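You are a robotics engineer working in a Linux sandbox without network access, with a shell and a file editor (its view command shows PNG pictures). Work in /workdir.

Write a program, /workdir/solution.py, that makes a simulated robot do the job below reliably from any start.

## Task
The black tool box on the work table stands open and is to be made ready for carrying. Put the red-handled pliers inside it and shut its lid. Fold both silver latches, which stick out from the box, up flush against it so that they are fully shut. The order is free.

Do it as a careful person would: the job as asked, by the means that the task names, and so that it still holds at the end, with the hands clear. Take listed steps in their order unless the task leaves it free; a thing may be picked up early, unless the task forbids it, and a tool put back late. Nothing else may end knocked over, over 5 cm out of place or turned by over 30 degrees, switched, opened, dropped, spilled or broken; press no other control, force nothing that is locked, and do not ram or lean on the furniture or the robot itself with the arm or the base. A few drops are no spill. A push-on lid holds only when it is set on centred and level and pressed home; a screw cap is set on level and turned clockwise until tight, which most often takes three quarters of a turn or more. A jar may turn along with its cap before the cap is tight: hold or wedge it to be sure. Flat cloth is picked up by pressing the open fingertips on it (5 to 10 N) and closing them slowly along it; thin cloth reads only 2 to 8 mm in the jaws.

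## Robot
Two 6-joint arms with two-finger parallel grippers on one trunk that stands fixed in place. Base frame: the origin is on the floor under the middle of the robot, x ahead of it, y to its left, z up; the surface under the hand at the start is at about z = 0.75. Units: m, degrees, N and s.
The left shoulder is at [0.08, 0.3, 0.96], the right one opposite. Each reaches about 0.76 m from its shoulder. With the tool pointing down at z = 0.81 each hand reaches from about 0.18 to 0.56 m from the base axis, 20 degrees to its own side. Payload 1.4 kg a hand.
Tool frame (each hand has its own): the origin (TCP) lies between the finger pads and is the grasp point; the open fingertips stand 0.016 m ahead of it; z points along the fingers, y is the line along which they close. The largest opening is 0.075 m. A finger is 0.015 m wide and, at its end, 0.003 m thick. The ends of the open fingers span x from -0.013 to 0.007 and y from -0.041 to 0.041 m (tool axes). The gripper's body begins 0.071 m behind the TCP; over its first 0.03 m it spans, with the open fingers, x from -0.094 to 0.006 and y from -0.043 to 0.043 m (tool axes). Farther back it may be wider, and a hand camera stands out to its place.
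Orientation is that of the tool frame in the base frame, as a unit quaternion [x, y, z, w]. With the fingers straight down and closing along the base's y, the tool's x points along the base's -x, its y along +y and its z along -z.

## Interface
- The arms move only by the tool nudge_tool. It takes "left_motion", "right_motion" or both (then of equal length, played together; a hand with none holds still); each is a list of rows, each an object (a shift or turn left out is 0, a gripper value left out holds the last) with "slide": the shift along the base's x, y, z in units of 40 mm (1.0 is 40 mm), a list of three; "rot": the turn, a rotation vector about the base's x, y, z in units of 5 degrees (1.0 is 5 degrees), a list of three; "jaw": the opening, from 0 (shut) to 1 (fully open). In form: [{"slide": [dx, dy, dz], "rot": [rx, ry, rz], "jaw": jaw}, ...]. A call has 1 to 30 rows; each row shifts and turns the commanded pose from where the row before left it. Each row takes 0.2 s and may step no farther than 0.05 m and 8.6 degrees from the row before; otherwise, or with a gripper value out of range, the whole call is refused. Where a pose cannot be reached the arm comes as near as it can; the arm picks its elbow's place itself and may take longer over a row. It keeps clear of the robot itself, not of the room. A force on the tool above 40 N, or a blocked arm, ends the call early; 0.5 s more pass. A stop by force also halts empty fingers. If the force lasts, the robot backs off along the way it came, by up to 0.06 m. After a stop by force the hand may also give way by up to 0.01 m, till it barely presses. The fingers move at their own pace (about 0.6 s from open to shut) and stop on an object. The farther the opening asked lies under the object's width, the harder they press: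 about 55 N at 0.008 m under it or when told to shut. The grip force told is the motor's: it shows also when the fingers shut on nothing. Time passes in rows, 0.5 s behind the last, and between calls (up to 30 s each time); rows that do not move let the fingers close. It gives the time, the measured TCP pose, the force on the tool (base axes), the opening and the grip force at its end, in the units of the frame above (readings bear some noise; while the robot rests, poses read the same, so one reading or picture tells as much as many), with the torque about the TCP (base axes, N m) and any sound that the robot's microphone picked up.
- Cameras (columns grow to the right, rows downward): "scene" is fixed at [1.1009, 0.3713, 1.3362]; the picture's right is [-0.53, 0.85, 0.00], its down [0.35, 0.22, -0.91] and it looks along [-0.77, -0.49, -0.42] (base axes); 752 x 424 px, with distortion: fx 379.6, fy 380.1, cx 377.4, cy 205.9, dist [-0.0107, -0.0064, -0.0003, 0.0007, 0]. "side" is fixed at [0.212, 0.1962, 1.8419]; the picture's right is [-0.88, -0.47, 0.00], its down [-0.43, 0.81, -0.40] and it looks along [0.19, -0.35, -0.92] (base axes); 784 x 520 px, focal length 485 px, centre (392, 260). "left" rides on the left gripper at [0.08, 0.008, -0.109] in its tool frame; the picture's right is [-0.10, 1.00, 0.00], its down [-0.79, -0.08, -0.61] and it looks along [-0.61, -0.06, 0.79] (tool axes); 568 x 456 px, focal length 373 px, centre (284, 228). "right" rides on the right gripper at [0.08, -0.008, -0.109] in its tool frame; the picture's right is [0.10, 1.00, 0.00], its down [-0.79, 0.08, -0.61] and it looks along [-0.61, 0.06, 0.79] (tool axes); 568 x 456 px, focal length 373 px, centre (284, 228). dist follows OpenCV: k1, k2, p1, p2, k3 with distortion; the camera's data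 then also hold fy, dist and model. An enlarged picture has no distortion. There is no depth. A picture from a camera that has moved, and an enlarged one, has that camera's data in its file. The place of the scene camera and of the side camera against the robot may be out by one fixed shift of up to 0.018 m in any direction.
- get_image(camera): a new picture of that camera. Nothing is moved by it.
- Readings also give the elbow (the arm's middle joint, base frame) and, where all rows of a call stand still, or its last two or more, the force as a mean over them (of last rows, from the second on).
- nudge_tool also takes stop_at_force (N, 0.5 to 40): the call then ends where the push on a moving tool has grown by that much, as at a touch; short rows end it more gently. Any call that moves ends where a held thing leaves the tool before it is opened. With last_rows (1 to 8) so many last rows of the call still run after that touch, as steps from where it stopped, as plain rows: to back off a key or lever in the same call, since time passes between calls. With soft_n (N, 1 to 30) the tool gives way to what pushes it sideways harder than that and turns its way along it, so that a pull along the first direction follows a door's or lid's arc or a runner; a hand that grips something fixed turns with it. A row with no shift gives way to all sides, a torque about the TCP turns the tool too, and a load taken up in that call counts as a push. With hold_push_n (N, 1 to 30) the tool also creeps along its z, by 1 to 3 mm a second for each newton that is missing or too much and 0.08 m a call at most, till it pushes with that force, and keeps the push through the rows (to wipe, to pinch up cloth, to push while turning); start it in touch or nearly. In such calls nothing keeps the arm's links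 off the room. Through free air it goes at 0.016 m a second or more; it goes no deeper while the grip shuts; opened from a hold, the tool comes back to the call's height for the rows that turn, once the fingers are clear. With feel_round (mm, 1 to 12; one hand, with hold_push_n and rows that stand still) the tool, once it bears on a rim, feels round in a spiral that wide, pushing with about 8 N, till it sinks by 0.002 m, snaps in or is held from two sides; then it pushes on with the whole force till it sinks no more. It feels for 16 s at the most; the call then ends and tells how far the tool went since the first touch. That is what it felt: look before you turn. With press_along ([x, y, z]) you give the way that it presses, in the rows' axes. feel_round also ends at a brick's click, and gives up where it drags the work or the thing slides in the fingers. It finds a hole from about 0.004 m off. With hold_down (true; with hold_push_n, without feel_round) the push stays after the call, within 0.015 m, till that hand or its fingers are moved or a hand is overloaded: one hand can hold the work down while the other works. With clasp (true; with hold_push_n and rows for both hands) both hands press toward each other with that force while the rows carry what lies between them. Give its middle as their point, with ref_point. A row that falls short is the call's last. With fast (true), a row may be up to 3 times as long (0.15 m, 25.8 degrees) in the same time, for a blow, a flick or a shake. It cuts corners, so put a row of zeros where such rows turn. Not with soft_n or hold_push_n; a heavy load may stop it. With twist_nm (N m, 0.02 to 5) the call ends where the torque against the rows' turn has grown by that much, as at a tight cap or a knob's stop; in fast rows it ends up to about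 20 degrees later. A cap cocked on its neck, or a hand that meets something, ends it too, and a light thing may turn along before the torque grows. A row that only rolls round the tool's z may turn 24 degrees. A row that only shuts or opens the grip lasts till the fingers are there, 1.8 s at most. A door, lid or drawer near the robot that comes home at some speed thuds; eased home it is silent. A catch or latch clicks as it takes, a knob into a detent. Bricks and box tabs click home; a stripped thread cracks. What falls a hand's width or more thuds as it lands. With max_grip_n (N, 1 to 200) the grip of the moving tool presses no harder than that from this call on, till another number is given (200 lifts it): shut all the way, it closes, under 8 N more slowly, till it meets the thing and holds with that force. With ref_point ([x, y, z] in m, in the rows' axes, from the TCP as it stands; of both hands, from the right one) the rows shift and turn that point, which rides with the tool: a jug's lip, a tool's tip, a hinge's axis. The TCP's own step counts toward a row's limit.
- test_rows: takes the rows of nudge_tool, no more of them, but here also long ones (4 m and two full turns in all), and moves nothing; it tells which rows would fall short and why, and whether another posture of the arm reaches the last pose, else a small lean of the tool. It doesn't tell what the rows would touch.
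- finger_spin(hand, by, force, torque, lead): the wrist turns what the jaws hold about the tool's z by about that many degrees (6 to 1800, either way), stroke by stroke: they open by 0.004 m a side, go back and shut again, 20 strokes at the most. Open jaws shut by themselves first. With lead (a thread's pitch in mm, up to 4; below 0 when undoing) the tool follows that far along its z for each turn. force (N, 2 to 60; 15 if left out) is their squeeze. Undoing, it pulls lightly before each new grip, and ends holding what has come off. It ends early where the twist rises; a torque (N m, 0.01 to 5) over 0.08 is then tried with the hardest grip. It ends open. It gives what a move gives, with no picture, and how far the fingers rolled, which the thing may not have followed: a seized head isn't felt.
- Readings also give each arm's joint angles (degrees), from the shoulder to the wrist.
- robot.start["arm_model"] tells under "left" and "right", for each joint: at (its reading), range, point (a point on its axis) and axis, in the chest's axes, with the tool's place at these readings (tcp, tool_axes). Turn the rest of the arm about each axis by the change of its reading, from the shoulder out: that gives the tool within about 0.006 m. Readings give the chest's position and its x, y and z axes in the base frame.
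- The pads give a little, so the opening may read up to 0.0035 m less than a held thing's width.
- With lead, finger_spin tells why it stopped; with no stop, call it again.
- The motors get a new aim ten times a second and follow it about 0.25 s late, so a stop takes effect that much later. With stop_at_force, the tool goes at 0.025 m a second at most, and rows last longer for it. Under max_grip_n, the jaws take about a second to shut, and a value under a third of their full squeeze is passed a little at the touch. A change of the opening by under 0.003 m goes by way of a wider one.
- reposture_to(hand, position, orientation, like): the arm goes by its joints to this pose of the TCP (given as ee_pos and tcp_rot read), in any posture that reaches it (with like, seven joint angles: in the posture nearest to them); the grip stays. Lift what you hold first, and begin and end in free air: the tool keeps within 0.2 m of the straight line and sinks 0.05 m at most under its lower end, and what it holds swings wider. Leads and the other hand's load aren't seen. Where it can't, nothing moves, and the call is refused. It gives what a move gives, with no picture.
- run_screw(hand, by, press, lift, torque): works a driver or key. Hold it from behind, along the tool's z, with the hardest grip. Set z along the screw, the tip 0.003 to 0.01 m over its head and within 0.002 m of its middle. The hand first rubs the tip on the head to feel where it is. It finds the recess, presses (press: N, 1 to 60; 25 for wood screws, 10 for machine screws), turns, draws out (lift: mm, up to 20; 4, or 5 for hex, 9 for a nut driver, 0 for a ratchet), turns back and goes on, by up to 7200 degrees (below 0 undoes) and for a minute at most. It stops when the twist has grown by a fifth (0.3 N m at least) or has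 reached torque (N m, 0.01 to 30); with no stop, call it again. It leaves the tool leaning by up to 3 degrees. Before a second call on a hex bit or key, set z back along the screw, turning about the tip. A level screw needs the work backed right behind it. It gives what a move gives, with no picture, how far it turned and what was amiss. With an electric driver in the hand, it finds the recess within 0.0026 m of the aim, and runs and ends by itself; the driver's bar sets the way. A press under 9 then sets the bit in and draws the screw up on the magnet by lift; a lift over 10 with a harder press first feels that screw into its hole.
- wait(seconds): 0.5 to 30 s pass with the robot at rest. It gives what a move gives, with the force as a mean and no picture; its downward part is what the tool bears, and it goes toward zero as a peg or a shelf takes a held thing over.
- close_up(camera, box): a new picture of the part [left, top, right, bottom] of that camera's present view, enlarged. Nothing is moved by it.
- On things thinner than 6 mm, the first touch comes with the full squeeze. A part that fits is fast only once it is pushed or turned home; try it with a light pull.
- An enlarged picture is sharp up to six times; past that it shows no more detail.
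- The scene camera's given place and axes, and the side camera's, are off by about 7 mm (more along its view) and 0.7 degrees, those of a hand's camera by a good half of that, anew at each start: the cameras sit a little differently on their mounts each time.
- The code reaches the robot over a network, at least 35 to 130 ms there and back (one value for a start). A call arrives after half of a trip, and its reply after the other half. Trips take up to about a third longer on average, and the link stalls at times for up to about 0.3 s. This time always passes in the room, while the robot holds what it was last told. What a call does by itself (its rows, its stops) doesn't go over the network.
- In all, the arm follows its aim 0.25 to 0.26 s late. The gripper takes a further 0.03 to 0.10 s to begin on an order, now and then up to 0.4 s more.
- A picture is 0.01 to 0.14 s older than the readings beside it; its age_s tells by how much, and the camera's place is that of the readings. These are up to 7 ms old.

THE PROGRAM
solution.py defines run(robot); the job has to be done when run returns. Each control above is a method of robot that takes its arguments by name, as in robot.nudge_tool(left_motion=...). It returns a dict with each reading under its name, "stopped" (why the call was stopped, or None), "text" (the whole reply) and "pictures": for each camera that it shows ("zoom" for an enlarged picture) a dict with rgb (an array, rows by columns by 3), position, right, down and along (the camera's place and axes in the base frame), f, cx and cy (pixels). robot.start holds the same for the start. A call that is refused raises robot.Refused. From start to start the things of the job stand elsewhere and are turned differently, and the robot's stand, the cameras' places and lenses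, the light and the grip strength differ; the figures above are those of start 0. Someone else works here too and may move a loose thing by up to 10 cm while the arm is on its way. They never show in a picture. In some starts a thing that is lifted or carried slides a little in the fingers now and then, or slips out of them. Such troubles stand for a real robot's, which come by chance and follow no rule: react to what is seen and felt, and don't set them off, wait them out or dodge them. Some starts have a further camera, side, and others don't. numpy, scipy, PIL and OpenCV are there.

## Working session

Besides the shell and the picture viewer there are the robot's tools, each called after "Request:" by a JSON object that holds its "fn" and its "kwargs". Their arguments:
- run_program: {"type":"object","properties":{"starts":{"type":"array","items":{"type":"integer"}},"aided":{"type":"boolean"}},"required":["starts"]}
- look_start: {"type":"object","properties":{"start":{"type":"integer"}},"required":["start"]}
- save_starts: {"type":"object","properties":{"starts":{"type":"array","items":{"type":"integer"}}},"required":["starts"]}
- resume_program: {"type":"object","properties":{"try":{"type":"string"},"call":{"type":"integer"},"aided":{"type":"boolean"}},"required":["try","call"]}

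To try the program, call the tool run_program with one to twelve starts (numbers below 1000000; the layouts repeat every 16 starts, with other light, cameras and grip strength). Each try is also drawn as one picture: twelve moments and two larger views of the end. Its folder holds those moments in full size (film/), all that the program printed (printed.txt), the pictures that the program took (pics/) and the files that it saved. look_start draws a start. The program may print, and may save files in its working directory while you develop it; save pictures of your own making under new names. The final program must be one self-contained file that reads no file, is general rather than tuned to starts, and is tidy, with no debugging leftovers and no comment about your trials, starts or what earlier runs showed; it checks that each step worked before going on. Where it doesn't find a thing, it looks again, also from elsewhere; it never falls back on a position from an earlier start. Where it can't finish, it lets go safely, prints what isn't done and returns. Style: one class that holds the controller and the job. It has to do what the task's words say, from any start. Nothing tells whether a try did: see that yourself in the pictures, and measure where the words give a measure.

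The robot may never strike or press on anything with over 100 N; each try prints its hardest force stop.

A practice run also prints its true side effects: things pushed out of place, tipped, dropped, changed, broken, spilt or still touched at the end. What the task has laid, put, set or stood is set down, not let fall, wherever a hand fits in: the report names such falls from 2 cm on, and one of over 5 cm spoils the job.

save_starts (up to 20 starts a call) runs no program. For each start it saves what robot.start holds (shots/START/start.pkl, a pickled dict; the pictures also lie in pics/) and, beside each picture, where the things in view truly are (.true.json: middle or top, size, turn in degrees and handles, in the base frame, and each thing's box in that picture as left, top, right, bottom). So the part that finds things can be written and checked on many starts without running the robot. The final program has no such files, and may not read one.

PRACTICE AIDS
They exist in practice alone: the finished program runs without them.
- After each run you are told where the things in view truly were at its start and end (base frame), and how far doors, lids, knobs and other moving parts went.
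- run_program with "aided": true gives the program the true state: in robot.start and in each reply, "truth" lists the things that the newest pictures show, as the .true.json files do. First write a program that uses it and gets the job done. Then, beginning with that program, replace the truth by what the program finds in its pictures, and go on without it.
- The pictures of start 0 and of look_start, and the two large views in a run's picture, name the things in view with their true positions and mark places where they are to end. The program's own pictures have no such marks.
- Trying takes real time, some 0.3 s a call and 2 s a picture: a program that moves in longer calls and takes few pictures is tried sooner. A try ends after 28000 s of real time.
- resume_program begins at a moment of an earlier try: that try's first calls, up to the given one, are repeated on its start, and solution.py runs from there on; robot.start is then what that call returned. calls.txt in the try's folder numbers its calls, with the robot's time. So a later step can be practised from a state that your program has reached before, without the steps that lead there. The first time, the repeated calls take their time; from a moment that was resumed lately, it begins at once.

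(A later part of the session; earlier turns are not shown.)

```bash
cd /workdir; sed -n 420,900p main.py
```

```text
    def release(self, side):
        self.grip(side, min(OPEN, self.reading[side + "_grip_width"] + 0.018))

    def miss(self, side, pose):
        """From the tool to where it should be."""
        return pose[:3, 3] - self.tool(side)[:3, 3]

    def settle(self, side, pose, within=0.002, most=0.02):
        """Offsets the commands till the soft arm has come to the pose; the offset stays."""
        for _ in range(4):
            miss = self.miss(side, pose)
            if norm(miss) < within:
                return
            self.trim[side] = self.trim[side] + 0.8 * miss
            self.trim[side] *= min(1.0, most / norm(self.trim[side]))
            self.move(side, pose, pace=0.01)

    def sink(self, side, pose):
        """Goes down to the pose in short steps; False if the hand comes to bear on something first."""
        way = self.miss(side, pose)
        for rest in np.linspace(1, 0, int(norm(way) / 0.014) + 2)[1:]:
            self.move(side, shift(*(-rest * way)) @ pose, pace=0.015)
            if self.reading[side + "_force"][Z] > BUMP:
                return False
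        return True

    def touch_down(self, side, pose, depth, give):
        """Lowers the command from the pose, by depth at most, till the tool has stood still for give of it."""
        lowest, moving = self.tool(side)[Z, 3], 0.0
        for sunk in np.arange(0.004, depth, 0.004):
            self.move(side, shift(z=-sunk) @ pose, pace=0.01)
            if self.tool(side)[Z, 3] < lowest - 0.0015:
                lowest, moving = self.tool(side)[Z, 3], sunk
            elif sunk - moving > give:
                return

    def travel(self, side, pose, jaw=None, pace=0.04):
        """Goes through free air, above the things on the table, by way of other postures if need be."""
        jaw = self.jaw[side] if jaw is None else jaw
        ends = np.array([self.joints(side), self.inverse(side, pose)[0]])

        def clearances(joints):
            return np.stack([self.clearance(side, joints, max(jaw, self.jaw[side]), self.solids(floor=floor), load=self.load[side])
                             for floor in (0.0, CLUTTER)], -1)

        end_gaps, thirds = clearances(ends), np.linspace(*ends, 4)
        for spread, count in ((0, 1), (8, 40), (16, 80), (30, 160), (45, 320), (25, 640)):
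            corners = np.tile(thirds, (count, 1, 1))
            scatter = self.rng.normal(size=(count, 1, 6)) + 0.5 * self.rng.normal(size=(count, 2, 6))
            corners[:, 1:3] += np.radians(spread) * scatter * (0.7, 1, 1, 1, 0.7, 0.7)
            corners = corners[(self.joint_room(side, corners[:, 1:3]) > (5 if spread else 0)).all(1)]
            routes = np.concatenate([np.linspace(corners[:, k], corners[:, k + 1], 9, axis=1)[:, 1:]
                                     for k in range(3)], 1)
            away = norm(routes[:, :, None, :4] - ends[:, :4], axis=-1, keepdims=True)
            needed = np.minimum((end_gaps + 0.04 * away).min(2), 0.035) - 0.004
            gaps = clearances(routes)
            cost = norm(np.diff(corners, axis=1), axis=-1).sum(1) + 100 * np.maximum(0.05 - gaps, 0).mean((1, 2))
            cost[(gaps < needed).any((1, 2))] = np.inf
            if np.isfinite(cost).any():
                best = corners[np.argmin(cost)]
                steps = [np.linspace(a, b, int(abs(b - a).max() / np.radians(5)) + 2)[1:] for a, b in zip(best, best[1:])]
                self.trim[side] = np.zeros(3)
                self.move(side, self.forward(side, np.vstack(steps)), jaw, pace)
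                return
        raise RuntimeError(f"{side} hand: no clear way through the air")

    @property
    def free_hands(self):
        return [side for side in SIDES if side not in self.drawn]

    def rest_pose(self, side):
        """Close to the shoulder and off to the hand's own side."""
        heading = 35 if side == "left" else -35
        return shift(*self.shoulder[side]) @ turn(Z, heading) @ shift(0.27, 0, 0.05) @ leaning(0, 15)

    def park(self, side):
        if side in self.free_hands and norm(self.miss(side, self.rest_pose(side))) > 0.02:
            self.travel(side, self.rest_pose(side))

    def back_off(self, side):
        """Draws the hand out of a tight place in short straight moves."""
        self.trim[side] = np.zeros(3)
        ways = np.array(grid(*[(-1, 0, 1)] * 3))[..., 0].T
        for _ in range(6):
            tool, joints = self.tool(side), self.joints(side)
            free = self.clearance(side, joints, self.jaw[side], self.solids(floor=CLUTTER), load=self.load[side])
            if free > 0.015:
                return
            steps = np.vstack([ways[ways.any(1) & (ways[:, Z] >= 0)], -tool[:3, Z]])
            steps = steps / norm(steps, axis=1)[:, None]
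            reach = steps[:, None] * np.linspace(0.01, 0.04, 4)[:, None]
            paths = shift(*np.moveaxis(reach, -1, 0)) @ tool
            joints, room = self.inverse(side, paths)
            gaps = self.clearance(side, joints, self.jaw[side], self.solids(), load=self.load[side])
            merit = np.minimum(gaps, 0.03).mean(1) + 0.006 * (steps[:, Z] - steps @ tool[:3, Z]) - (room.min(1) < 1)
            self.move(side, paths[np.argmax(merit)], pace=0.012)

    def search(self, build, bounds, sides=SIDES, jaw=OPEN, touch=(), angles=None, load=None, least=0.004):
        """Seeks the tool path with the most joint room and clearance for its cost: (merit, side, path) or None.

        build turns columns of values within bounds into paths and their costs.
        touch (as a list) and angles may differ from one pose of the paths to the next.
        """
        low, high = np.transpose(bounds)
        plans = []
        for side in sides:
            values = self.rng.uniform(low, high, (15000, len(low)))
            for spread in (0.14, 0.08, 0.05, 0.03, 0.015, 0):
                paths, cost = build(*values.T[..., None])
                joints, room = self.inverse(side, paths)
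                outward = np.degrees(joints[..., 0].mean(1)) * (1 if side == "left" else -1)
                room = np.min([room.min(1), 60 - outward, 55 - np.degrees(abs(np.diff(joints, axis=1)).max((1, 2)))], 0)
                kept = np.argsort(-np.minimum(room, 6), kind="stable")[:1200]
                kept = kept[room[kept] > -10]
                if not len(kept):
                    break
                values, paths, cost, joints, room = values[kept], paths[kept], cost[kept, 0], joints[kept], room[kept]
                gap = np.min([self.clearance(side, joints[:, k], jaw, self.solids(None if angles is None else angles[k]),
                                             touch[k] if isinstance(touch, list) else touch, load)
                              for k in range(paths.shape[1])], 0)
                merit = (np.minimum(room, 14) / 14 - 0.3 * np.maximum(5 - room, 0) - cost
                         + 75 * np.minimum(gap, 0.02) - 200 * np.maximum(least + 0.002 - gap, 0))
                order = np.argsort(-merit)
                plans += [(merit[i], side, paths[i]) for i in order[(room[order] > 4) & (gap[order] > least)][:1]]
                best = values[order[:16]]
                scatter = spread * (high - low) * self.rng.normal(size=(400, len(low))) * self.rng.uniform(0.3, 1.3, (400, 1))
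                values = np.vstack([best, np.clip(np.resize(best, scatter.shape) + scatter, low, high)])
        return best_of(plans)

    # ------------------------------------------------------------------ pictures

    @staticmethod
    def given_pose(picture):
        pose = shift(*picture["position"])
        axes = np.transpose([picture["right"], picture["down"], picture["along"]])
        pose[:3, :3] = Rotation.from_matrix(axes).as_matrix()
        return pose

    def take_picture(self, camera):
        picture = dict(self.robot.get_image(camera=camera)["pictures"][camera])
        picture.update(name=camera, given=self.given_pose(picture))
        if camera in SIDES:
            picture["joints"] = self.read_joints(camera)
        picture["light"] = cv2.GaussianBlur(np.log(picture["rgb"].astype(np.float32).mean(2) + 12), (0, 0), 0.7)
        return picture

    def camera_pose(self, picture, state=None):
        """The camera's true pose."""
        state, name = self.state if state is None else state, picture["name"]
        pose = picture["given"] @ to_pose(state[self.ROWS[name]])
        if name in SIDES:
            joints = picture["joints"]
            pose = self.forward(name, joints + state[self.ROWS[name + " arm"]]) @ inv(self.forward(name, joints)) @ pose
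        return pose

    @staticmethod
    def project(picture, points):
        """The pixels (column, row) of points in the camera's frame, and which of them lie in the picture."""
        depth = np.maximum(points[..., Z], 1e-3)
        x, y = np.clip(points[..., X] / depth, -1.6, 1.6), np.clip(points[..., Y] / depth, -1.6, 1.6)
        if "dist" in picture:
            k1, k2, p1, p2, k3 = picture["dist"]
            r = x * x + y * y
            gain = 1 + r * (k1 + r * (k2 + r * k3))
            x, y = x * gain + 2 * p1 * x * y + p2 * (r + 2 * x * x), y * gain + p1 * (r + 2 * y * y) + 2 * p2 * x * y
        u, v = picture["f"] * x + picture["cx"] - 0.5, picture.get("fy", picture["f"]) * y + picture["cy"] - 0.5
        height, width = picture["rgb"].shape[:2]
        return np.stack([u, v], -1), (depth > 0.03) & (u > 3) & (u < width - 4) & (v > 3) & (v < height - 4)

    @staticmethod
    def unblocked(points, eye, solids=((), (), ()), balls=None):
        """Which points (n, 3) can be seen from the eye, past the solids and the balls."""
        free = np.ones(len(points), bool)
        for frame, half, name in zip(*solids):
            if name == "table":
                continue
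            start = (points - frame[:3, 3]) @ frame[:3, :3]
            way = (eye - frame[:3, 3]) @ frame[:3, :3] - start + 1e-12
            a, b = (0.0003 - half - start) / way, (half - 0.0003 - start) / way
            enter, leave = np.minimum(a, b).max(1), np.maximum(a, b).min(1)
            free &= (leave < np.maximum(enter, 0.004 / norm(way, axis=1))) | (enter > 1)
        if balls is not None:
            centres, radii = balls[0] - eye, balls[1] + 0.004
            far = norm(centres, axis=1) > radii + 0.02
            centres, radii = centres[far], radii[far]
            distance = norm(points - eye, axis=1)[:, None]
            along = np.clip((points - eye) @ centres.T / distance, 0, distance)
            nearest = (centres**2).sum(1) - 2 * along * ((points - eye) @ centres.T / distance) + along**2
            free &= (nearest > radii**2).all(1)
        return free

    def robot_balls(self):
        centres, radii = zip(*(self.arm_balls(side) for side in SIDES))
        return np.vstack(centres), np.concatenate(radii)

    def viewpoint(self, side, points, groups, near=None, from_above=False):
        """A tool pose from which the hand's camera sees most of the points, from many of their groups.

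        It is sought around the joint angles near, else all over the space in front of the arm.
        """
        if near is None:
            inward = -1 if side == "left" else 1
            joints = np.radians(self.rng.uniform((-45, -25, 45, 20, -35, -70), (45, 45, 125, 85, 35, 70), (1500, 6)))
            joints[:, 0] += np.radians(15) * inward
            effort = 0.03 * norm(joints - self.joints(side), axis=1)
        else:
            joints = near + np.radians(self.rng.normal(size=(1500, 6)) * self.rng.uniform(3, 25, (1500, 1)))
            effort = 0.35 * norm(joints - near, axis=1)
        lens, mount = self.lenses[side], self.lens_mounts[side]
        cameras = self.forward(side, joints) @ mount
        fingers = FINGER_BALLS + (0, self.jaw[side] / 2, 0, 0)
        hand = np.vstack([fingers, fingers * (1, -1, 1, 1), HAND_BALLS])
        hand = place(inv(mount), hand[:, :3]), hand[:, 3]
        local = place(inv(cameras), points)
        framed = self.project(lens, local * (1.1, 1.1, 1))[1] & (norm(local, axis=-1) < 0.65)
        if from_above:
            rays = cameras[:, :3, 3] - points.mean(0)
            effort += 0.8 * (1 - rays[:, Z] / norm(rays, axis=1)) + 0.5 * norm(rays, axis=1)
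        promise = framed.mean(1) * (self.joint_room(side, joints) > 6)
        order = np.argsort(effort - promise)[:400]
        order = order[promise[order] > 0]
        order = order[self.clearance(side, joints[order], OPEN, self.solids(floor=CLUTTER), load=self.load[side]) > 0.04]
        solids, merits = self.solids(), []
        for i in order[:120]:
            seen = framed[i] & self.unblocked(points, cameras[i, :3, 3], solids)
            seen &= self.unblocked(local[i], np.zeros(3), balls=hand)
            merits.append(np.sqrt(np.bincount(groups, seen)).sum())
        if not merits or max(merits) == 0:
            raise RuntimeError(f"{side} hand: no place to look from")
        return self.forward(side, joints[order[np.argmax(np.array(merits) / max(merits) - effort[order[:120]])]])

    # ------------------------------------------------------------------ finding the box

    @staticmethod
    def edge_maps(picture, reach):
        """For each of 12 directions, how surely a straight edge runs that way within reach pixels."""
        if ("edges", reach) not in picture:
            down, right = np.gradient(cv2.GaussianBlur(picture["light"], (0, 0), 0.8))
            maps = []
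            for angle in np.arange(12) * np.pi / 12:
                cos, sin = np.cos(angle), np.sin(angle)
                a, b = np.meshgrid(np.arange(-7, 8), np.arange(-7, 8))
                line = np.exp(-((a * cos + b * sin) / 6) ** 2 - ((b * cos - a * sin) / 0.8) ** 2).astype(np.float32)
                across = abs(cv2.filter2D(np.float32(down * cos - right * sin), -1, line / line.sum()))
                along = cv2.filter2D(np.float32(abs(right * cos + down * sin)), -1, line / line.sum())
                edge = np.clip(across / 0.02, 0, 1) * np.clip(1.5 - 3 * along / (across + 1e-4), 0, 1)
                edge = cv2.dilate(edge, np.ones((reach, reach), np.uint8))
                maps.append(cv2.GaussianBlur(edge, (0, 0), 0.4 * reach + 0.4))
            picture["edges", reach] = np.array(maps)
        return picture["edges", reach]

    def edge_support(self, picture, views, points, steps, reach):
        """How well edges of the picture follow the model's, for poses of the box in the camera's frame."""
        maps = self.edge_maps(picture, reach)
        pixels, framed = self.project(picture, place(views, points))
        way = self.project(picture, place(views, points + steps))[0] - pixels
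        direction = np.rint(np.arctan2(way[..., 1], way[..., 0]) * 12 / np.pi).astype(int) % 12
        u, v = np.moveaxis(np.rint(pixels * framed[..., None]).astype(int), -1, 0)
        weight = np.minimum(norm(way, axis=-1), 8) * framed
        return ((maps[direction, v, u] - 0.3) * weight).sum(-1)

    def edges_in_sight(self, picture, view, angles):
        """Which edge points the camera should see, with the box at that pose in its frame."""
        camera, points = self.camera_pose(picture), self.edges(angles)[0]
        solids = self.solids(angles, camera @ view)
        framed = self.project(picture, place(view, points))[1]
        return framed & self.unblocked(place(camera @ view, points), camera[:3, 3], solids, self.robot_balls())

    def fit_box(self, picture, view, angles):
        """Fits the box's pose in the camera's frame and its parts' angles to the nearest edges."""
        along = np.arange(-4.0, 5.0)
        damping = np.diag([4e4] * 3 + [1e3] * 3 + [1e2 if 0 < angles[LID] < WIDE_OPEN[LID] else 1e12] + [1e2] * 2)
        for radius in (6, 5, 4, 3, 2, 2):
            seen = self.edges_in_sight(picture, view, angles)
            points, steps = (values[seen] for values in self.edges(angles))
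            pixels = self.project(picture, place(view, points))[0]
            tangent = self.project(picture, place(view, points + steps))[0] - pixels
            length = norm(tangent, axis=1) + 1e-9
            tangent /= length[:, None]
            normal = tangent[:, ::-1] * (1, -1)
            across = np.arange(-radius - 1, radius + 1.1, 0.5)
            probes = (pixels[:, None, None] + across[:, None, None] * normal[:, None, None]
                      + along[:, None] * tangent[:, None, None])
            profile = map_coordinates(picture["light"], [probes[..., 1], probes[..., 0]], order=1, mode="nearest").mean(2)
            slope = abs(profile[:, 2:] - profile[:, :-2])
            peak = slope[:, 1:-1] * (slope[:, 1:-1] >= np.maximum(slope[:, 2:], slope[:, :-2]))
            strength, across = np.clip(peak / 0.07, 0, 1) * (peak > 0.018), across[2:-2]
            nearest = np.argmax(strength * np.exp(-(across / radius) ** 2), 1)
            targets = pixels + across[nearest, None] * normal
            strength, length = strength[np.arange(len(nearest)), nearest], np.minimum(length, 8)

            def misfit(change):
                moved = self.edges(angles + np.r_[0, np.degrees(change[6:])])[0][seen]
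                return ((self.project(picture, place(view @ to_pose(change[:6]), moved))[0] - targets) * normal).sum(1)

            change = np.zeros(9)
            error = misfit(change)
            slopes = np.transpose([misfit(step) - error for step in 1e-5 * np.eye(9)]) / 1e-5
            for _ in range(3):
                weight = strength * length / 8 / (1 + ((error + slopes @ change) / (0.3 * radius + 0.3)) ** 2)
                information = slopes.T @ (slopes * weight[:, None])
                change = -np.linalg.solve(information + damping, slopes.T @ (weight * error))
            view = view @ to_pose(change[:6])
            angles = np.clip(angles + np.r_[0, np.degrees(change[6:])], 0, WIDE_OPEN)
        fitting = (abs(error + slopes @ change) < 1.2) * np.minimum(2 * strength, 1) * length
        fitted, expected = (np.bincount(self.edge_part[seen], values, 4) for values in (fitting, length))
        return {"view": view, "angles": angles, "information": information[:6, :6], "fitted": fitted,
                "expected": expected, "support": fitted.sum() - 0.4 * expected.sum()}

    def guesses_nearby(self, picture):
        """The likeliest poses of the box in the camera's frame, within the estimate's uncertainty."""
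        view, slopes = self.predict(picture, self.state)
        spread = slopes @ self.covariance @ slopes.T + np.diag([0.002] * 3 + [0.003] * 3) ** 2
        seen = self.edges_in_sight(picture, view, self.angles)
        points, steps = (values[seen] for values in self.edges(self.angles))
        changes = np.zeros((1, 6))
        for scale, reach, kept in ((1.3, 9, 30), (0.5, 7, 12), (0.2, 3, 3)):
            scatter = scale * self.rng.multivariate_normal(np.zeros(6), spread, 2400)
            changes = np.vstack([changes, scatter + np.resize(changes, scatter.shape)])
            changes = changes[np.argsort(-self.edge_support(picture, view @ to_pose(changes), points, steps, reach))[:kept]]
        return [view, *(view @ to_pose(changes))]

    def guesses_anywhere(self, picture, angles):
        """The likeliest poses of the box in the camera's frame, from all over the table."""
        x, y, yaw = (v[:, 0] for v in grid(np.arange(0.3, 0.82, 0.016), np.arange(-0.55, 0.55, 0.016), np.arange(-110, 111, 5)))
        views = inv(self.camera_pose(picture)) @ shift(x, y, self.state[0, Z]) @ turn(Z, yaw)
        middles = np.array([(a, b, 0.02) for a in (-0.05, 0.05) for b in (-0.15, -0.05, 0.05, 0.15)])
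        middles = np.vstack([middles, place(self.part_pose(LID, angles[LID]), middles + (0, 0, RIM + 0.01))])
        pixels, framed = self.project(picture, place(views, middles))
        u, v = np.moveaxis(np.rint(pixels * framed[..., None]).astype(int), -1, 0)
        dark = picture["light"] < np.log(110)
        plausible = np.flatnonzero(((dark[v, u] & framed).sum(1) >= 0.75 * framed.sum(1)) & (framed.mean(1) > 0.4))
        points, steps = self.edges(angles)
        support = np.zeros(len(plausible))
        for first in range(0, len(plausible), 3000):
            batch = plausible[first:first + 3000]
            support[first:first + 3000] = self.edge_support(picture, views[batch], points[::7], steps[::7], 9)
        chosen = []
        for i in plausible[np.argsort(-support)[:1500]]:
            if len(chosen) < 40 and all(np.hypot(x[i] - x[j], y[i] - y[j]) > 0.03 or abs(yaw[i] - yaw[j]) > 8 for j in chosen):
                chosen.append(i)
        guesses = []
        for view in views[chosen]:
            seen = self.edges_in_sight(picture, view, angles)
            for scale, reach in ((1.0, 7), (0.4, 3)):
                near = view @ to_pose(scale * self.rng.normal(size=(300, 6)) * (0.01, 0.01, 0.008, 0.025, 0.025, 0.04))
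                support = self.edge_support(picture, near, points[seen][::2], steps[seen][::2], reach)
                view = near[np.argmax(support)]
            guesses.append((support.max(), view))
        return [view for _, view in sorted(guesses, key=lambda guess: -guess[0])[:5]]

    def predict(self, picture, state):
        """The box's pose in the camera's frame, and how it changes with the state."""
        def view(values):
            return inv(self.camera_pose(picture, values)) @ self.box_from(values[0])

        expected = view(state)
        changes = 1e-5 * np.eye(state.size).reshape(-1, *state.shape)
        return expected, np.transpose([to_vector(inv(expected) @ view(state + change)) for change in changes]) / 1e-5

    def loosen(self, row, spread):
        """Adds uncertainty to six values of the state."""
        index = 6 * self.ROWS[row] + np.arange(6)
        self.covariance[index, index] += np.square(spread)

    def box_may_have_slid(self, distance):
        self.loosen("box", (distance, distance, 0, 0, 0, 5 * distance))

    def fuse(self, picture, fit):
        """Takes a fit into the estimate, by an iterated Kalman step."""
        noise = inv(fit["information"] / 6 + np.eye(6)) + np.diag([0.001] * 3 + [0.002] * 3) ** 2
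        state = self.state
        for _ in range(3):
            view, slopes = self.predict(picture, state)
            surprise = to_vector(inv(view) @ fit["view"]) + slopes @ (state - self.state).ravel()
            spread = slopes @ self.covariance @ slopes.T + noise
            if surprise @ np.linalg.solve(spread, surprise) > 30:
                self.box_may_have_slid(0.05)
                spread = slopes @ self.covariance @ slopes.T + noise
            gain = self.covariance @ slopes.T @ inv(spread)
            state = self.state + (gain @ surprise).reshape(state.shape)
        self.state, self.covariance = state, self.covariance - gain @ spread @ gain.T

    def observe(self, picture, anywhere=False):
        """Fits the box to a picture and, if it fits well, brings the estimate up to date."""
        name = picture["name"]
        if name in SIDES:
            moved = norm(picture["joints"] - self.last_look[name])
            self.loosen(name + " arm", np.radians(np.full(6, 0.1 + 0.2 * np.sqrt(moved))))
            self.last_look[name] = picture["joints"]
        if anywhere:
            lids = {self.angles[LID], 0.0, WIDE_OPEN[LID]} if self.box_found else {self.angles[LID]}
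            guesses = [(view, angles) for angles in self.lid_stages(list(lids)) for view in self.guesses_anywhere(picture, angles)]
        else:
            guesses = [(view, self.angles) for view in self.guesses_nearby(picture)]
        fit = max((self.fit_box(picture, *guess) for guess in guesses), key=lambda fit: fit["support"], default=None)
        if not fit or fit["expected"].sum() < 500 or fit["fitted"].sum() < (0.72 if anywhere else 0.6) * fit["expected"].sum():
            return None
        if anywhere:
            box = self.camera_pose(picture) @ fit["view"]
            self.state[0, [0, 1, 5]] = box[X, 3], box[Y, 3], np.arctan2(box[Y, X], box[X, X])
            self.box_may_have_slid(0.1)
        self.fuse(picture, fit)
        self.box_found = True
        if anywhere or fit["fitted"][LID] > max(150, 0.6 * fit["expected"][LID]):
            self.angles[LID] = round(fit["angles"][LID], 1)
        return fit

    def measure_angle(self, part, pictures):
        """The angle at which the lid or a latch fits the pictures best, and the support for each angle."""
        candidates = np.arange(0, WIDE_OPEN[part] + 1, 2.5)
        support = np.zeros(len(candidates))
        for picture in pictures:
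            view = inv(self.camera_pose(picture)) @ self.box
            for i, angle in enumerate(candidates):
                angles = np.where(np.arange(4) == part, angle, self.angles)
                seen = self.edges_in_sight(picture, view, angles) & (self.edge_part == part)
                points, steps = (values[seen] for values in self.edges(angles))
                support[i] += self.edge_support(picture, view, points, steps, 5 if part == LID else 3)
        return candidates[np.argmax(support)], support

    def find_box(self, lid_moved=False):
        """Looks for the box with the fixed cameras, and with the hands' if these do not show it."""
        pictures = [self.take_picture(camera) for camera in self.fixed_cameras]
        if lid_moved:
            self.angles[LID] = self.measure_angle(LID, pictures)[0]
        if self.box_found and any([self.observe(picture) for picture in pictures]):
            return
        for picture in pictures:
            if self.observe(picture, anywhere=True):
                for further in pictures:
                    if further is not picture:
                        self.observe(further)
                return
        for heading in (0, -25, 25):
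            for side in self.free_hands:
                inward = (heading - 30) * (1 if side == "left" else -1)
                self.travel(side, shift(*self.shoulder[side]) @ turn(Z, inward) @ shift(0.24, 0, 0.13) @ leaning(0, 25))
                found = self.observe(self.take_picture(side), anywhere=True)
                self.park(side)
                if found:
                    return
        raise RuntimeError("the tool box was not found")

    def sight_box(self, side, before=None):
        """Looks at the box with a hand's camera, if possible from a posture like that of the pose before."""
        for attempt in range(4):
            near = self.inverse(side, before)[0] if before is not None and attempt < 2 else None
            self.travel(side, self.viewpoint(side, place(self.box, self.edges(self.angles)[0]), self.edge_number, near))
            picture = self.take_picture(side)
            if self.observe(picture):
                return picture
            self.box_may_have_slid(0.005)
            self.find_box()
        raise RuntimeError(f"the {side} hand's camera does not find the box")

    # ------------------------------------------------------------------ finding the pliers

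    @staticmethod
    def half_pattern(x, y):
        """Weights over the plane of the pliers' left half: for red on its handle, for steel, and for neither around."""
        def beside(line):
            along, across = np.transpose(line)
            offset = y - np.interp(x, along, across)
            return np.hypot(x - np.clip(x, along[0], along[-1]), offset), offset * x < 0

        off_handle, (off_steel, outside) = beside(HANDLE)[0], beside(STEEL)
        red = 1.0 * (off_handle < 0.006) - 0.55 * ((off_handle > 0.009) & (off_handle < 0.019))
        steel = 0.6 * (off_steel < 0.004) - 0.55 * ((off_steel > 0.008) & (off_steel < 0.016) & outside & (abs(x) > 0.014))
        return np.float32(red), np.float32(steel)

    def plane_view(self, picture, plane, x, y):
        """Redness, brightness and visibility of points (x, y) on a plane."""
        camera = self.camera_pose(picture)
        points = place(plane, np.stack([x.ravel(), y.ravel(), 0 * x.ravel()], 1)).reshape(*x.shape, 3)
        pixels, framed = self.project(picture, place(inv(camera), points))
        coarse = points[::3, ::3]
        free = self.unblocked(coarse.reshape(-1, 3), camera[:3, 3], self.solids(), self.robot_balls())
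        free = np.kron(free.reshape(coarse.shape[:2]), np.ones((3, 3), bool))[:x.shape[0], :x.shape[1]]
        r, g, b = cv2.remap(np.float32(picture["rgb"]), np.float32(pixels), None, cv2.INTER_LINEAR).transpose(2, 0, 1)
```

```bash
cd /workdir; sed -n 900,1200p main.py
```

```text
        r, g, b = cv2.remap(np.float32(picture["rgb"]), np.float32(pixels), None, cv2.INTER_LINEAR).transpose(2, 0, 1)
        saturation = (r - np.maximum(g, b)) / (np.minimum(r, 160) + 15)  # overexposed handles look pink
        red = np.clip((saturation - 0.15) / 0.2, 0, 1) * np.clip(3 - 10 * (g - b) / (r + 15), 0, 1)
        return np.float32([red, np.clip((np.minimum(g, b) - 60) / 70, 0, 1), free]) * framed

    def match_pliers(self, picture, plane, half):
        """The best matches for the pliers on a plane, within half (x, y) of its origin."""
        cell = 0.003 if max(half) > 0.2 else 0.002
        x, y = np.meshgrid(*(np.arange(-h - 0.14, h + 0.14, cell) for h in half))
        maps = self.plane_view(picture, plane, x, y)
        a, b = np.meshgrid(*[np.arange(-round(0.146 / cell), round(0.146 / cell) + 1) * cell] * 2)
        left, right = np.zeros((2, 60) + x.shape, np.float32)
        for step, heading in enumerate(np.radians(np.arange(0, 360, 6))):
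            along, across = a * np.cos(heading) + b * np.sin(heading), b * np.cos(heading) - a * np.sin(heading)
            for responses, sign in ((left, 1), (right, -1)):
                for image, weights in zip(maps, self.half_pattern(along, sign * across)):
                    responses[step] += cv2.filter2D(image, -1, weights, borderType=cv2.BORDER_CONSTANT)
        best = np.max([(np.roll(left, spread, 0) + right).max(0) for spread in range(7)], 0)
        matches = []
        for _ in range(3):
            i = np.unravel_index(np.argmax(best), best.shape)
            best[np.hypot(x - x[i], y - y[i]) < 0.05] = -np.inf
            totals = [np.roll(left[:, i[0], i[1]], spread) + right[:, i[0], i[1]] for spread in range(7)]
            spread, step = np.unravel_index(np.argmax(totals), (7, 60))
            guess = 1000 * x[i], 1000 * y[i], 6 * step - 3 * spread, 6 * spread
            matches.append(self.refine_match(maps, (x[0, 0], y[0, 0]), cell, guess).moved(plane))
        return matches

    def refine_match(self, maps, corner, cell, guess):
        """Refines a guess (x and y in mm, heading, spread) on the maps of a plane, and scores it; 1 is a full match."""
        x, y = np.meshgrid(np.arange(-0.146, 0.054, 0.0015), np.arange(-0.03, 0.042, 0.0015))
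        weights = np.array(self.half_pattern(x, y))
        used = weights.any(0)
        half, weights = np.c_[x[used], y[used]], np.tile(weights[:, used], 2)
        soft = [cv2.GaussianBlur(image, (0, 0), 0.0016 / cell) for image in maps[:2]]

        def pliers(values):
            return Pliers(shift(values[0] / 1000, values[1] / 1000) @ turn(Z, values[2]), np.clip(values[3], 0, 40))

        def sample(images, values):
            cells = (pliers(values).points(half)[:, :2] - corner) / cell
            return np.array([map_coordinates(image, cells.T[::-1], order=1) for image in images])

        best = minimize(lambda values: -(sample(soft, values) * weights).sum(), guess, method="Nelder-Mead",
                        options={"initial_simplex": guess + 3 * np.eye(5, 4), "xatol": 0.2, "fatol": 1}).x
        red, bright, free = sample(maps, best)
        shown, whole = (np.maximum(red, free) * np.maximum(weights, 0)).sum(), np.maximum(weights, 0).sum()
        score = (red @ weights[0] + bright @ weights[1]) / max(shown, 0.4 * whole)
        return pliers(best)._replace(score=score, shown=shown / whole)

    def spot_pliers(self, picture, near=None, raised=0.0):
        """The best match for the pliers on the table or in the box, anywhere or near where they were."""
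        middle, half = ((0.42, 0.0), (0.3, 0.55)) if near is None else (near.middle[:2], (0.11, 0.11))
        matches = self.match_pliers(picture, shift(*middle, self.table + PLIERS_MIDDLE + raised), half)
        if near is None or any(map(self.in_box, [near, *matches])):
            inside = self.match_pliers(picture, self.box @ shift(z=PLIERS_MIDDLE), (0.01, 0.1))
            matches = [match for match in matches if not self.in_box(match)] + inside
        heading = np.zeros(3) if near is None else near.pose[:3, X]
        return max(matches, key=lambda match: match.score * np.sqrt(match.shown) + 0.06 * match.pose[:3, X] @ heading)

    def in_box(self, pliers):
        """Whether the pliers lie between the box's walls."""
        return bool((abs(place(inv(self.box), pliers.points())[:, :2]) < (DEPTH + 0.01, LENGTH + 0.01)).all())

    def inspect_pliers(self, side, pliers, before=None):
        """Looks from close by for the pliers that are thought to lie there; returns them or None."""
        x, y = grid(np.linspace(-0.14, 0.06, 9), (-0.04, -0.02, 0.02, 0.04))
        for _ in range(3):
            near = None if before is None else self.inverse(side, before)[0]
            points = place(pliers.pose, np.hstack([x, y, 0 * x]))
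            self.travel(side, self.viewpoint(side, points, np.arange(len(x)), near, from_above=True))
            picture = self.take_picture(side)
            self.observe(picture)
            seen = self.spot_pliers(picture, pliers)
            if not seen.likely:
                return None
            if seen.sure or seen.score > 0.68 and seen.shown > 0.4 and norm(seen.middle - pliers.middle) < 0.02:
                return seen
            pliers, before = seen, None
        return None

    def survey(self):
        """Yields pictures of the table and the box's floor: first the fixed cameras', then the hands'."""
        for side in SIDES:
            self.park(side)
        for camera in self.fixed_cameras:
            yield self.take_picture(camera)
        x, y = grid(np.arange(0.12, 0.7, 0.035), np.arange(-0.55, 0.56, 0.035))
        points = np.hstack([x, y, 0 * x + self.table + 0.02])
        distance = {side: norm((points - self.shoulder[side])[:, :2], axis=1) for side in SIDES}
        unseen = np.ones(len(points), bool)
        for _ in range(10):
            wanted = {side: unseen & (distance[side] < 0.55) & (distance[side] < distance[other(side)] + 0.1) for side in SIDES}
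            side = max(reversed(SIDES), key=lambda side: wanted[side].sum())
            if wanted[side].sum() < 6:
                return
            self.park(other(side))
            self.travel(side, self.viewpoint(side, points[wanted[side]], np.arange(wanted[side].sum())))
            picture = self.take_picture(side)
            self.observe(picture)
            eye = self.camera_pose(picture)
            framed = self.project(picture, place(inv(eye), points) * (1.1, 1.1, 1))[1]
            unseen &= ~(framed & self.unblocked(points, eye[:3, 3], self.solids(), self.robot_balls()))
            yield picture

    def nearer_hand(self, pliers):
        return min(SIDES, key=lambda side: norm((pliers.middle - self.shoulder[side])[:2]))

    def find_pliers(self):
        """Finds the pliers, where they were last or else anywhere, and makes sure of them from close by."""
        def guesses():
            if self.pliers:
                yield self.pliers
            yield from (match for match in map(self.spot_pliers, self.survey()) if match.likely)

        for guess in guesses():
            side, stowed = self.nearer_hand(guess), self.in_box(guess)
            if stowed or norm((guess.middle - self.shoulder[side])[:2]) < 0.65:
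                self.park(other(side))
                self.pliers = self.inspect_pliers(side, guess) or (guess if stowed and guess.sure else None)
                if self.pliers:
                    return
        raise RuntimeError("the pliers were not found")

    # ------------------------------------------------------------------ putting the pliers in

    @staticmethod
    def hold(pitch, lean=0.0, jaw=OPEN):
        """The tool over a point of the pliers, facing their jaws, with its fingertips level with their underside."""
        lift = 0.01 * abs(np.sin(np.radians(pitch))) + jaw / 2 * abs(np.sin(np.radians(lean))) - PLIERS_MIDDLE
        return shift(z=lift) @ leaning(0, pitch, lean) @ FINGERTIP

    def plan_hold(self, side, jaw, places, half=0, ease=None):
        """The best way down to a place along the pliers, or along one half of them: (merit, side, path, jaw) or None.

        A hold to carry them by (with ease) is more upright than one to slide them by.
        """
        def build(along, pitch, lean, skew, flip, slant_x, slant_y):
            heights = np.array([0.13, 0.09, 0.05, 0.012, 0])
            paths = (self.pliers.pose @ turn(Z, -half * self.pliers.spread / 2) @ shift(along, half * HANDLE[1][Y])
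                     @ turn(Z, 180 * (flip > 0) + skew)
                     @ shift(slant_x * heights * (heights > 0.02), slant_y * np.maximum(heights - 0.03, 0), heights)
                     @ self.hold(pitch, lean, jaw))
            cost = 0.012 * abs(pitch) + 0.05 * (abs(lean) + abs(skew)) + 0.5 * np.hypot(slant_x, slant_y) + abs(half)
            if ease:
                cost += 0.07 * abs(lean) + 40 * abs(along - PLIERS_BALANCE) - np.interp(pitch, PITCHES, ease)
            return paths, cost

        limits = np.array((PITCHES[-1], 8, 0, 1, 0.8, 0.6) if ease else (50, 25, 20, 1, 1, 1))
        plan = self.search(build, [places, *zip(-limits, limits)], (side,), jaw, ("table",))
        return plan and (*plan, jaw)

    def plan_grasp(self, sides):
        """The best way to take both handles: (merit, side, path, jaw) or None."""
        places = [along for along in np.arange(-0.075, -0.046, 0.002) if self.pliers.width(along - 0.01) < 0.062]
        if not places:
            return None
        for side in set(sides) - set(self.ease):
            loads = [Pliers(inv(shift(PLIERS_BALANCE) @ self.hold(pitch))) for pitch in PITCHES]
            self.ease[side] = [(self.plan_setting_down(side, load) or [-10])[0] for load in loads]
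        return best_of(self.plan_hold(side, OPEN, (places[0], places[-1]), ease=self.ease[side]) for side in sides)

    def plan_tugging(self, sides):
        """The best way to pinch the neck or the jaws, which shuts the pliers, or else one handle."""
        holds = [(min(OPEN, self.pliers.width(-0.026) + 0.022), (-0.026, -0.016), 0),
                 (self.pliers.width(0.026) + 0.022, (0.014, 0.026), 0),
                 (PINCH, (-0.115, -0.07), 1), (PINCH, (-0.115, -0.07), -1)]
        return best_of(self.plan_hold(side, *hold) for side in sides for hold in holds)

    def plan_setting_down(self, side, load):
        """The best way down into the box for pliers that lie so in the hand: (merit, side, path) or None."""
        way = (self.box[:2, 3] - self.shoulder[side][:2]) @ self.box[:2, :2]
        outward = turn(Z, np.degrees(np.arctan2(way[Y], way[X])))
        heights = np.array([0.23, 0.18, 0.13, 0.09, 0.05, 0.012, 0])

        def build(x, y, roll, tilt, lean, slant_x, slant_y, rearing):
            end = outward @ leaning(0, tilt, lean) @ turn(Z, roll)
            outline = place(end @ FINGERTIP, load.points())[..., Z]
            tips = place(end, [(0, -HELD / 2, 0), (0, HELD / 2, 0)])[..., Z]
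            lift = np.maximum(PLIERS_MIDDLE - outline.min(-1), 0.002 - tips.min(-1))
            reared = outward @ turn(Y, -rearing * (heights / heights[0]) ** 2) @ inv(outward) @ end
            paths = self.box @ shift(x + slant_x * heights, y + slant_y * heights, lift + heights) @ reared @ FINGERTIP
            fall = lift + outline.mean(-1) - PLIERS_MIDDLE
            return paths, 25 * fall + 100 * np.maximum(fall - 0.014, 0) + 0.3 * np.hypot(slant_x, slant_y) + 0.005 * rearing

        bounds = ((-0.06, 0.06), (-0.14, 0.14), (-115, 115), (-10, 50), (-30, 30), (-0.7, 0.7), (-0.9, 0.9), (0, 45))
        return self.search(build, bounds, (side,), HELD + 0.012, ("floor", "table"), load=load)

    def pick_up(self):
        """Grasps the pliers and lifts them; returns the hand, or None if they had to be tugged into shape first."""
        sides = [side for side in SIDES if norm((self.pliers.middle - self.shoulder[side])[:2]) < 0.6]
        plan = self.plan_grasp(sides) or self.plan_tugging(sides)
        if not plan:
            self.obstacles.clear()
            raise RuntimeError("no hand can get at the pliers")
        side, above = plan[1], plan[2][0]
        self.park(other(side))
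        self.sight_box(side, above)
        self.pliers = self.inspect_pliers(side, self.pliers, above)
        if not self.pliers:
            raise RuntimeError("the pliers are no longer where they were")
        grasping = self.plan_grasp([side])
        plan = grasping or self.plan_tugging([side])
        if not plan:
            raise RuntimeError(f"the {side} hand cannot get at the pliers")
        width = self.seize(*plan[1:])
        if not grasping:
            self.tug(side)
            return None
        if abs(width - HELD) > 0.012:
            self.grip(side, OPEN)
            raise RuntimeError("the pliers were not caught by both handles")
        load = inv(self.tool(side)) @ self.pliers.pose
        self.load[side] = Pliers(shift(y=-load[Y, 3]) @ load)
        self.lift_out(side)
        return side

    def seize(self, side, path, jaw):
        """Goes down the path and shuts the fingers on the pliers; returns their width.

        A look on the way centres the fingers. A look at the table, whose height is then felt,
        places them along the pliers, and tells whether it is the table that they have met.
        """
        self.travel(side, path[0], jaw)
        self.move(side, path[1], pace=0.02)
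        if not self.sink(side, path[2]):
            self.note_obstacle(side)
        path = inv(self.pliers.pose) @ path
        self.follow_pliers(self.spot_pliers(self.take_picture(side), self.pliers), lengthwise=False)
        self.settle(side, self.pliers.pose @ path[2], most=0.012)
        for _ in range(3):
            if self.sink(side, self.pliers.pose @ path[3]):
                self.touch_down(side, self.pliers.pose @ path[3], 0.045, give=0.007)
            raised = self.pliers.pose[Z, 3] - self.miss(side, self.pliers.pose @ path[4])[Z] - self.table - PLIERS_MIDDLE
            picture = self.take_picture(side)
            touched, below = (self.spot_pliers(picture, self.pliers, height) for height in (raised, 0.0))
            held_up = raised > 0.01 and below.score > touched.score
            self.follow_pliers(below if held_up else touched)
            along, across, _ = (inv(self.pliers.pose) @ self.tool(side) - path[4])[:3, 3]
            if held_up and (abs(across) < 0.008 or raised > 0.028):
                self.note_obstacle(side)
            if abs(along) < 0.009 and abs(across) < 0.01 and not held_up:
                return self.grip(side, 0.0)
            self.move(side, shift(z=0.025) @ self.tool(side), pace=0.01)
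            self.settle(side, shift(z=0.015) @ self.pliers.pose @ path[3], within=0.001)
        raise RuntimeError("the fingers do not come down around the pliers")

    def follow_pliers(self, seen, lengthwise=True):
        """Takes up where a look from right over the pliers has shown them, if that is near where they were."""
        change = inv(self.pliers.pose) @ seen.pose
        if not seen.likely:
            raise RuntimeError("the pliers are no longer where they were")
        if (abs(change[:2, 3]) > (0.045, 0.022)).any() or change[X, X] < 0.96 or seen.spread > self.pliers.spread + 12:
            self.pliers = seen
            raise RuntimeError("the pliers have moved")
        change[X, 3] *= lengthwise
        self.pliers = self.pliers._replace(pose=self.pliers.pose @ change)

    def note_obstacle(self, side):
        """Marks the thing that holds the hand up, on the side that the torque points to, and gives up this go."""
        torque = self.reading[side + "_ft_torque"]
        along, across = np.array([-torque[Y], torque[X], 0]) @ self.pliers.pose[:3, :2]
        if abs(across) > 0.5 * abs(along):
            heading, distance = 90 * np.sign(across), self.jaw[side] / 2 + 0.008
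        else:
            heading, distance = 180 * (along < 0), 0.05
        x, y = (inv(self.pliers.pose) @ self.tool(side))[:2, 3]
        self.obstacles.append(self.pliers.pose @ shift(x, y, -PLIERS_MIDDLE) @ turn(Z, heading)
                              @ shift(distance + OBSTACLE[X], 0, OBSTACLE[Z]))
        raise RuntimeError("something lies too close beside the pliers")

    def tug(self, side):
        """Slides the pinched pliers to where they lie most freely: off an obstacle, else toward or away from the box."""
        way, lengths = (self.box[:3, 3] - self.pliers.middle) * (1, 1, 0), np.linspace(-0.06, 0.12, 10)
        for frame in self.obstacles:
            if distances(self.pliers.middle, frame, OBSTACLE) < 0.07:
                way, lengths = -frame[:3, X], np.linspace(0.04, 0.06, 3)
        slides = shift(*(lengths[:, None] * way / norm(way)).T)
        raised = place(slides, self.pliers.points()) + (0, 0, CLUTTER)
        free = np.min([distances(raised, frame, half) for frame, half, name in zip(*self.solids()) if name != "table"], 0)
        joints, room = self.inverse(side, slides @ self.tool(side))
        fits = (room > 2) & (self.clearance(side, joints, PINCH, self.solids(), ("table",)) > 0.005)
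        slide = slides[np.argmax(free.mean(1) + free.min(1) + fits)]
        self.move(side, shift(z=0.003) @ slide @ self.tool(side), pace=0.008)
        self.pliers = self.pliers.moved(slide)
        self.release(side)
        self.back_off(side)

    def lift_out(self, side):
        """Lifts the pliers, after drawing them sideways if something stands over them."""
        def build(x, y, slant_x, slant_y):
            heights, drawn = np.array([0.012, 0.012, 0.05, 0.1, 0.15, 0.2]), np.array([0, 1, 1, 1, 1, 1])
            paths = shift(x * drawn + slant_x * heights, y * drawn + slant_y * heights, heights) @ self.tool(side)
            return paths, 10 * np.hypot(x, y) + 0.5 * np.hypot(slant_x, slant_y)

        bounds = ((-0.1, 0.1), (-0.1, 0.1), (-0.6, 0.6), (-0.6, 0.6))
        plan = self.search(build, bounds, (side,), HELD, ("table",), load=self.load[side], least=-0.01)
        if not plan:
            raise RuntimeError("the pliers cannot be lifted from there")
        self.way_up = plan[2]
        self.move(side, self.way_up, pace=0.015)
```

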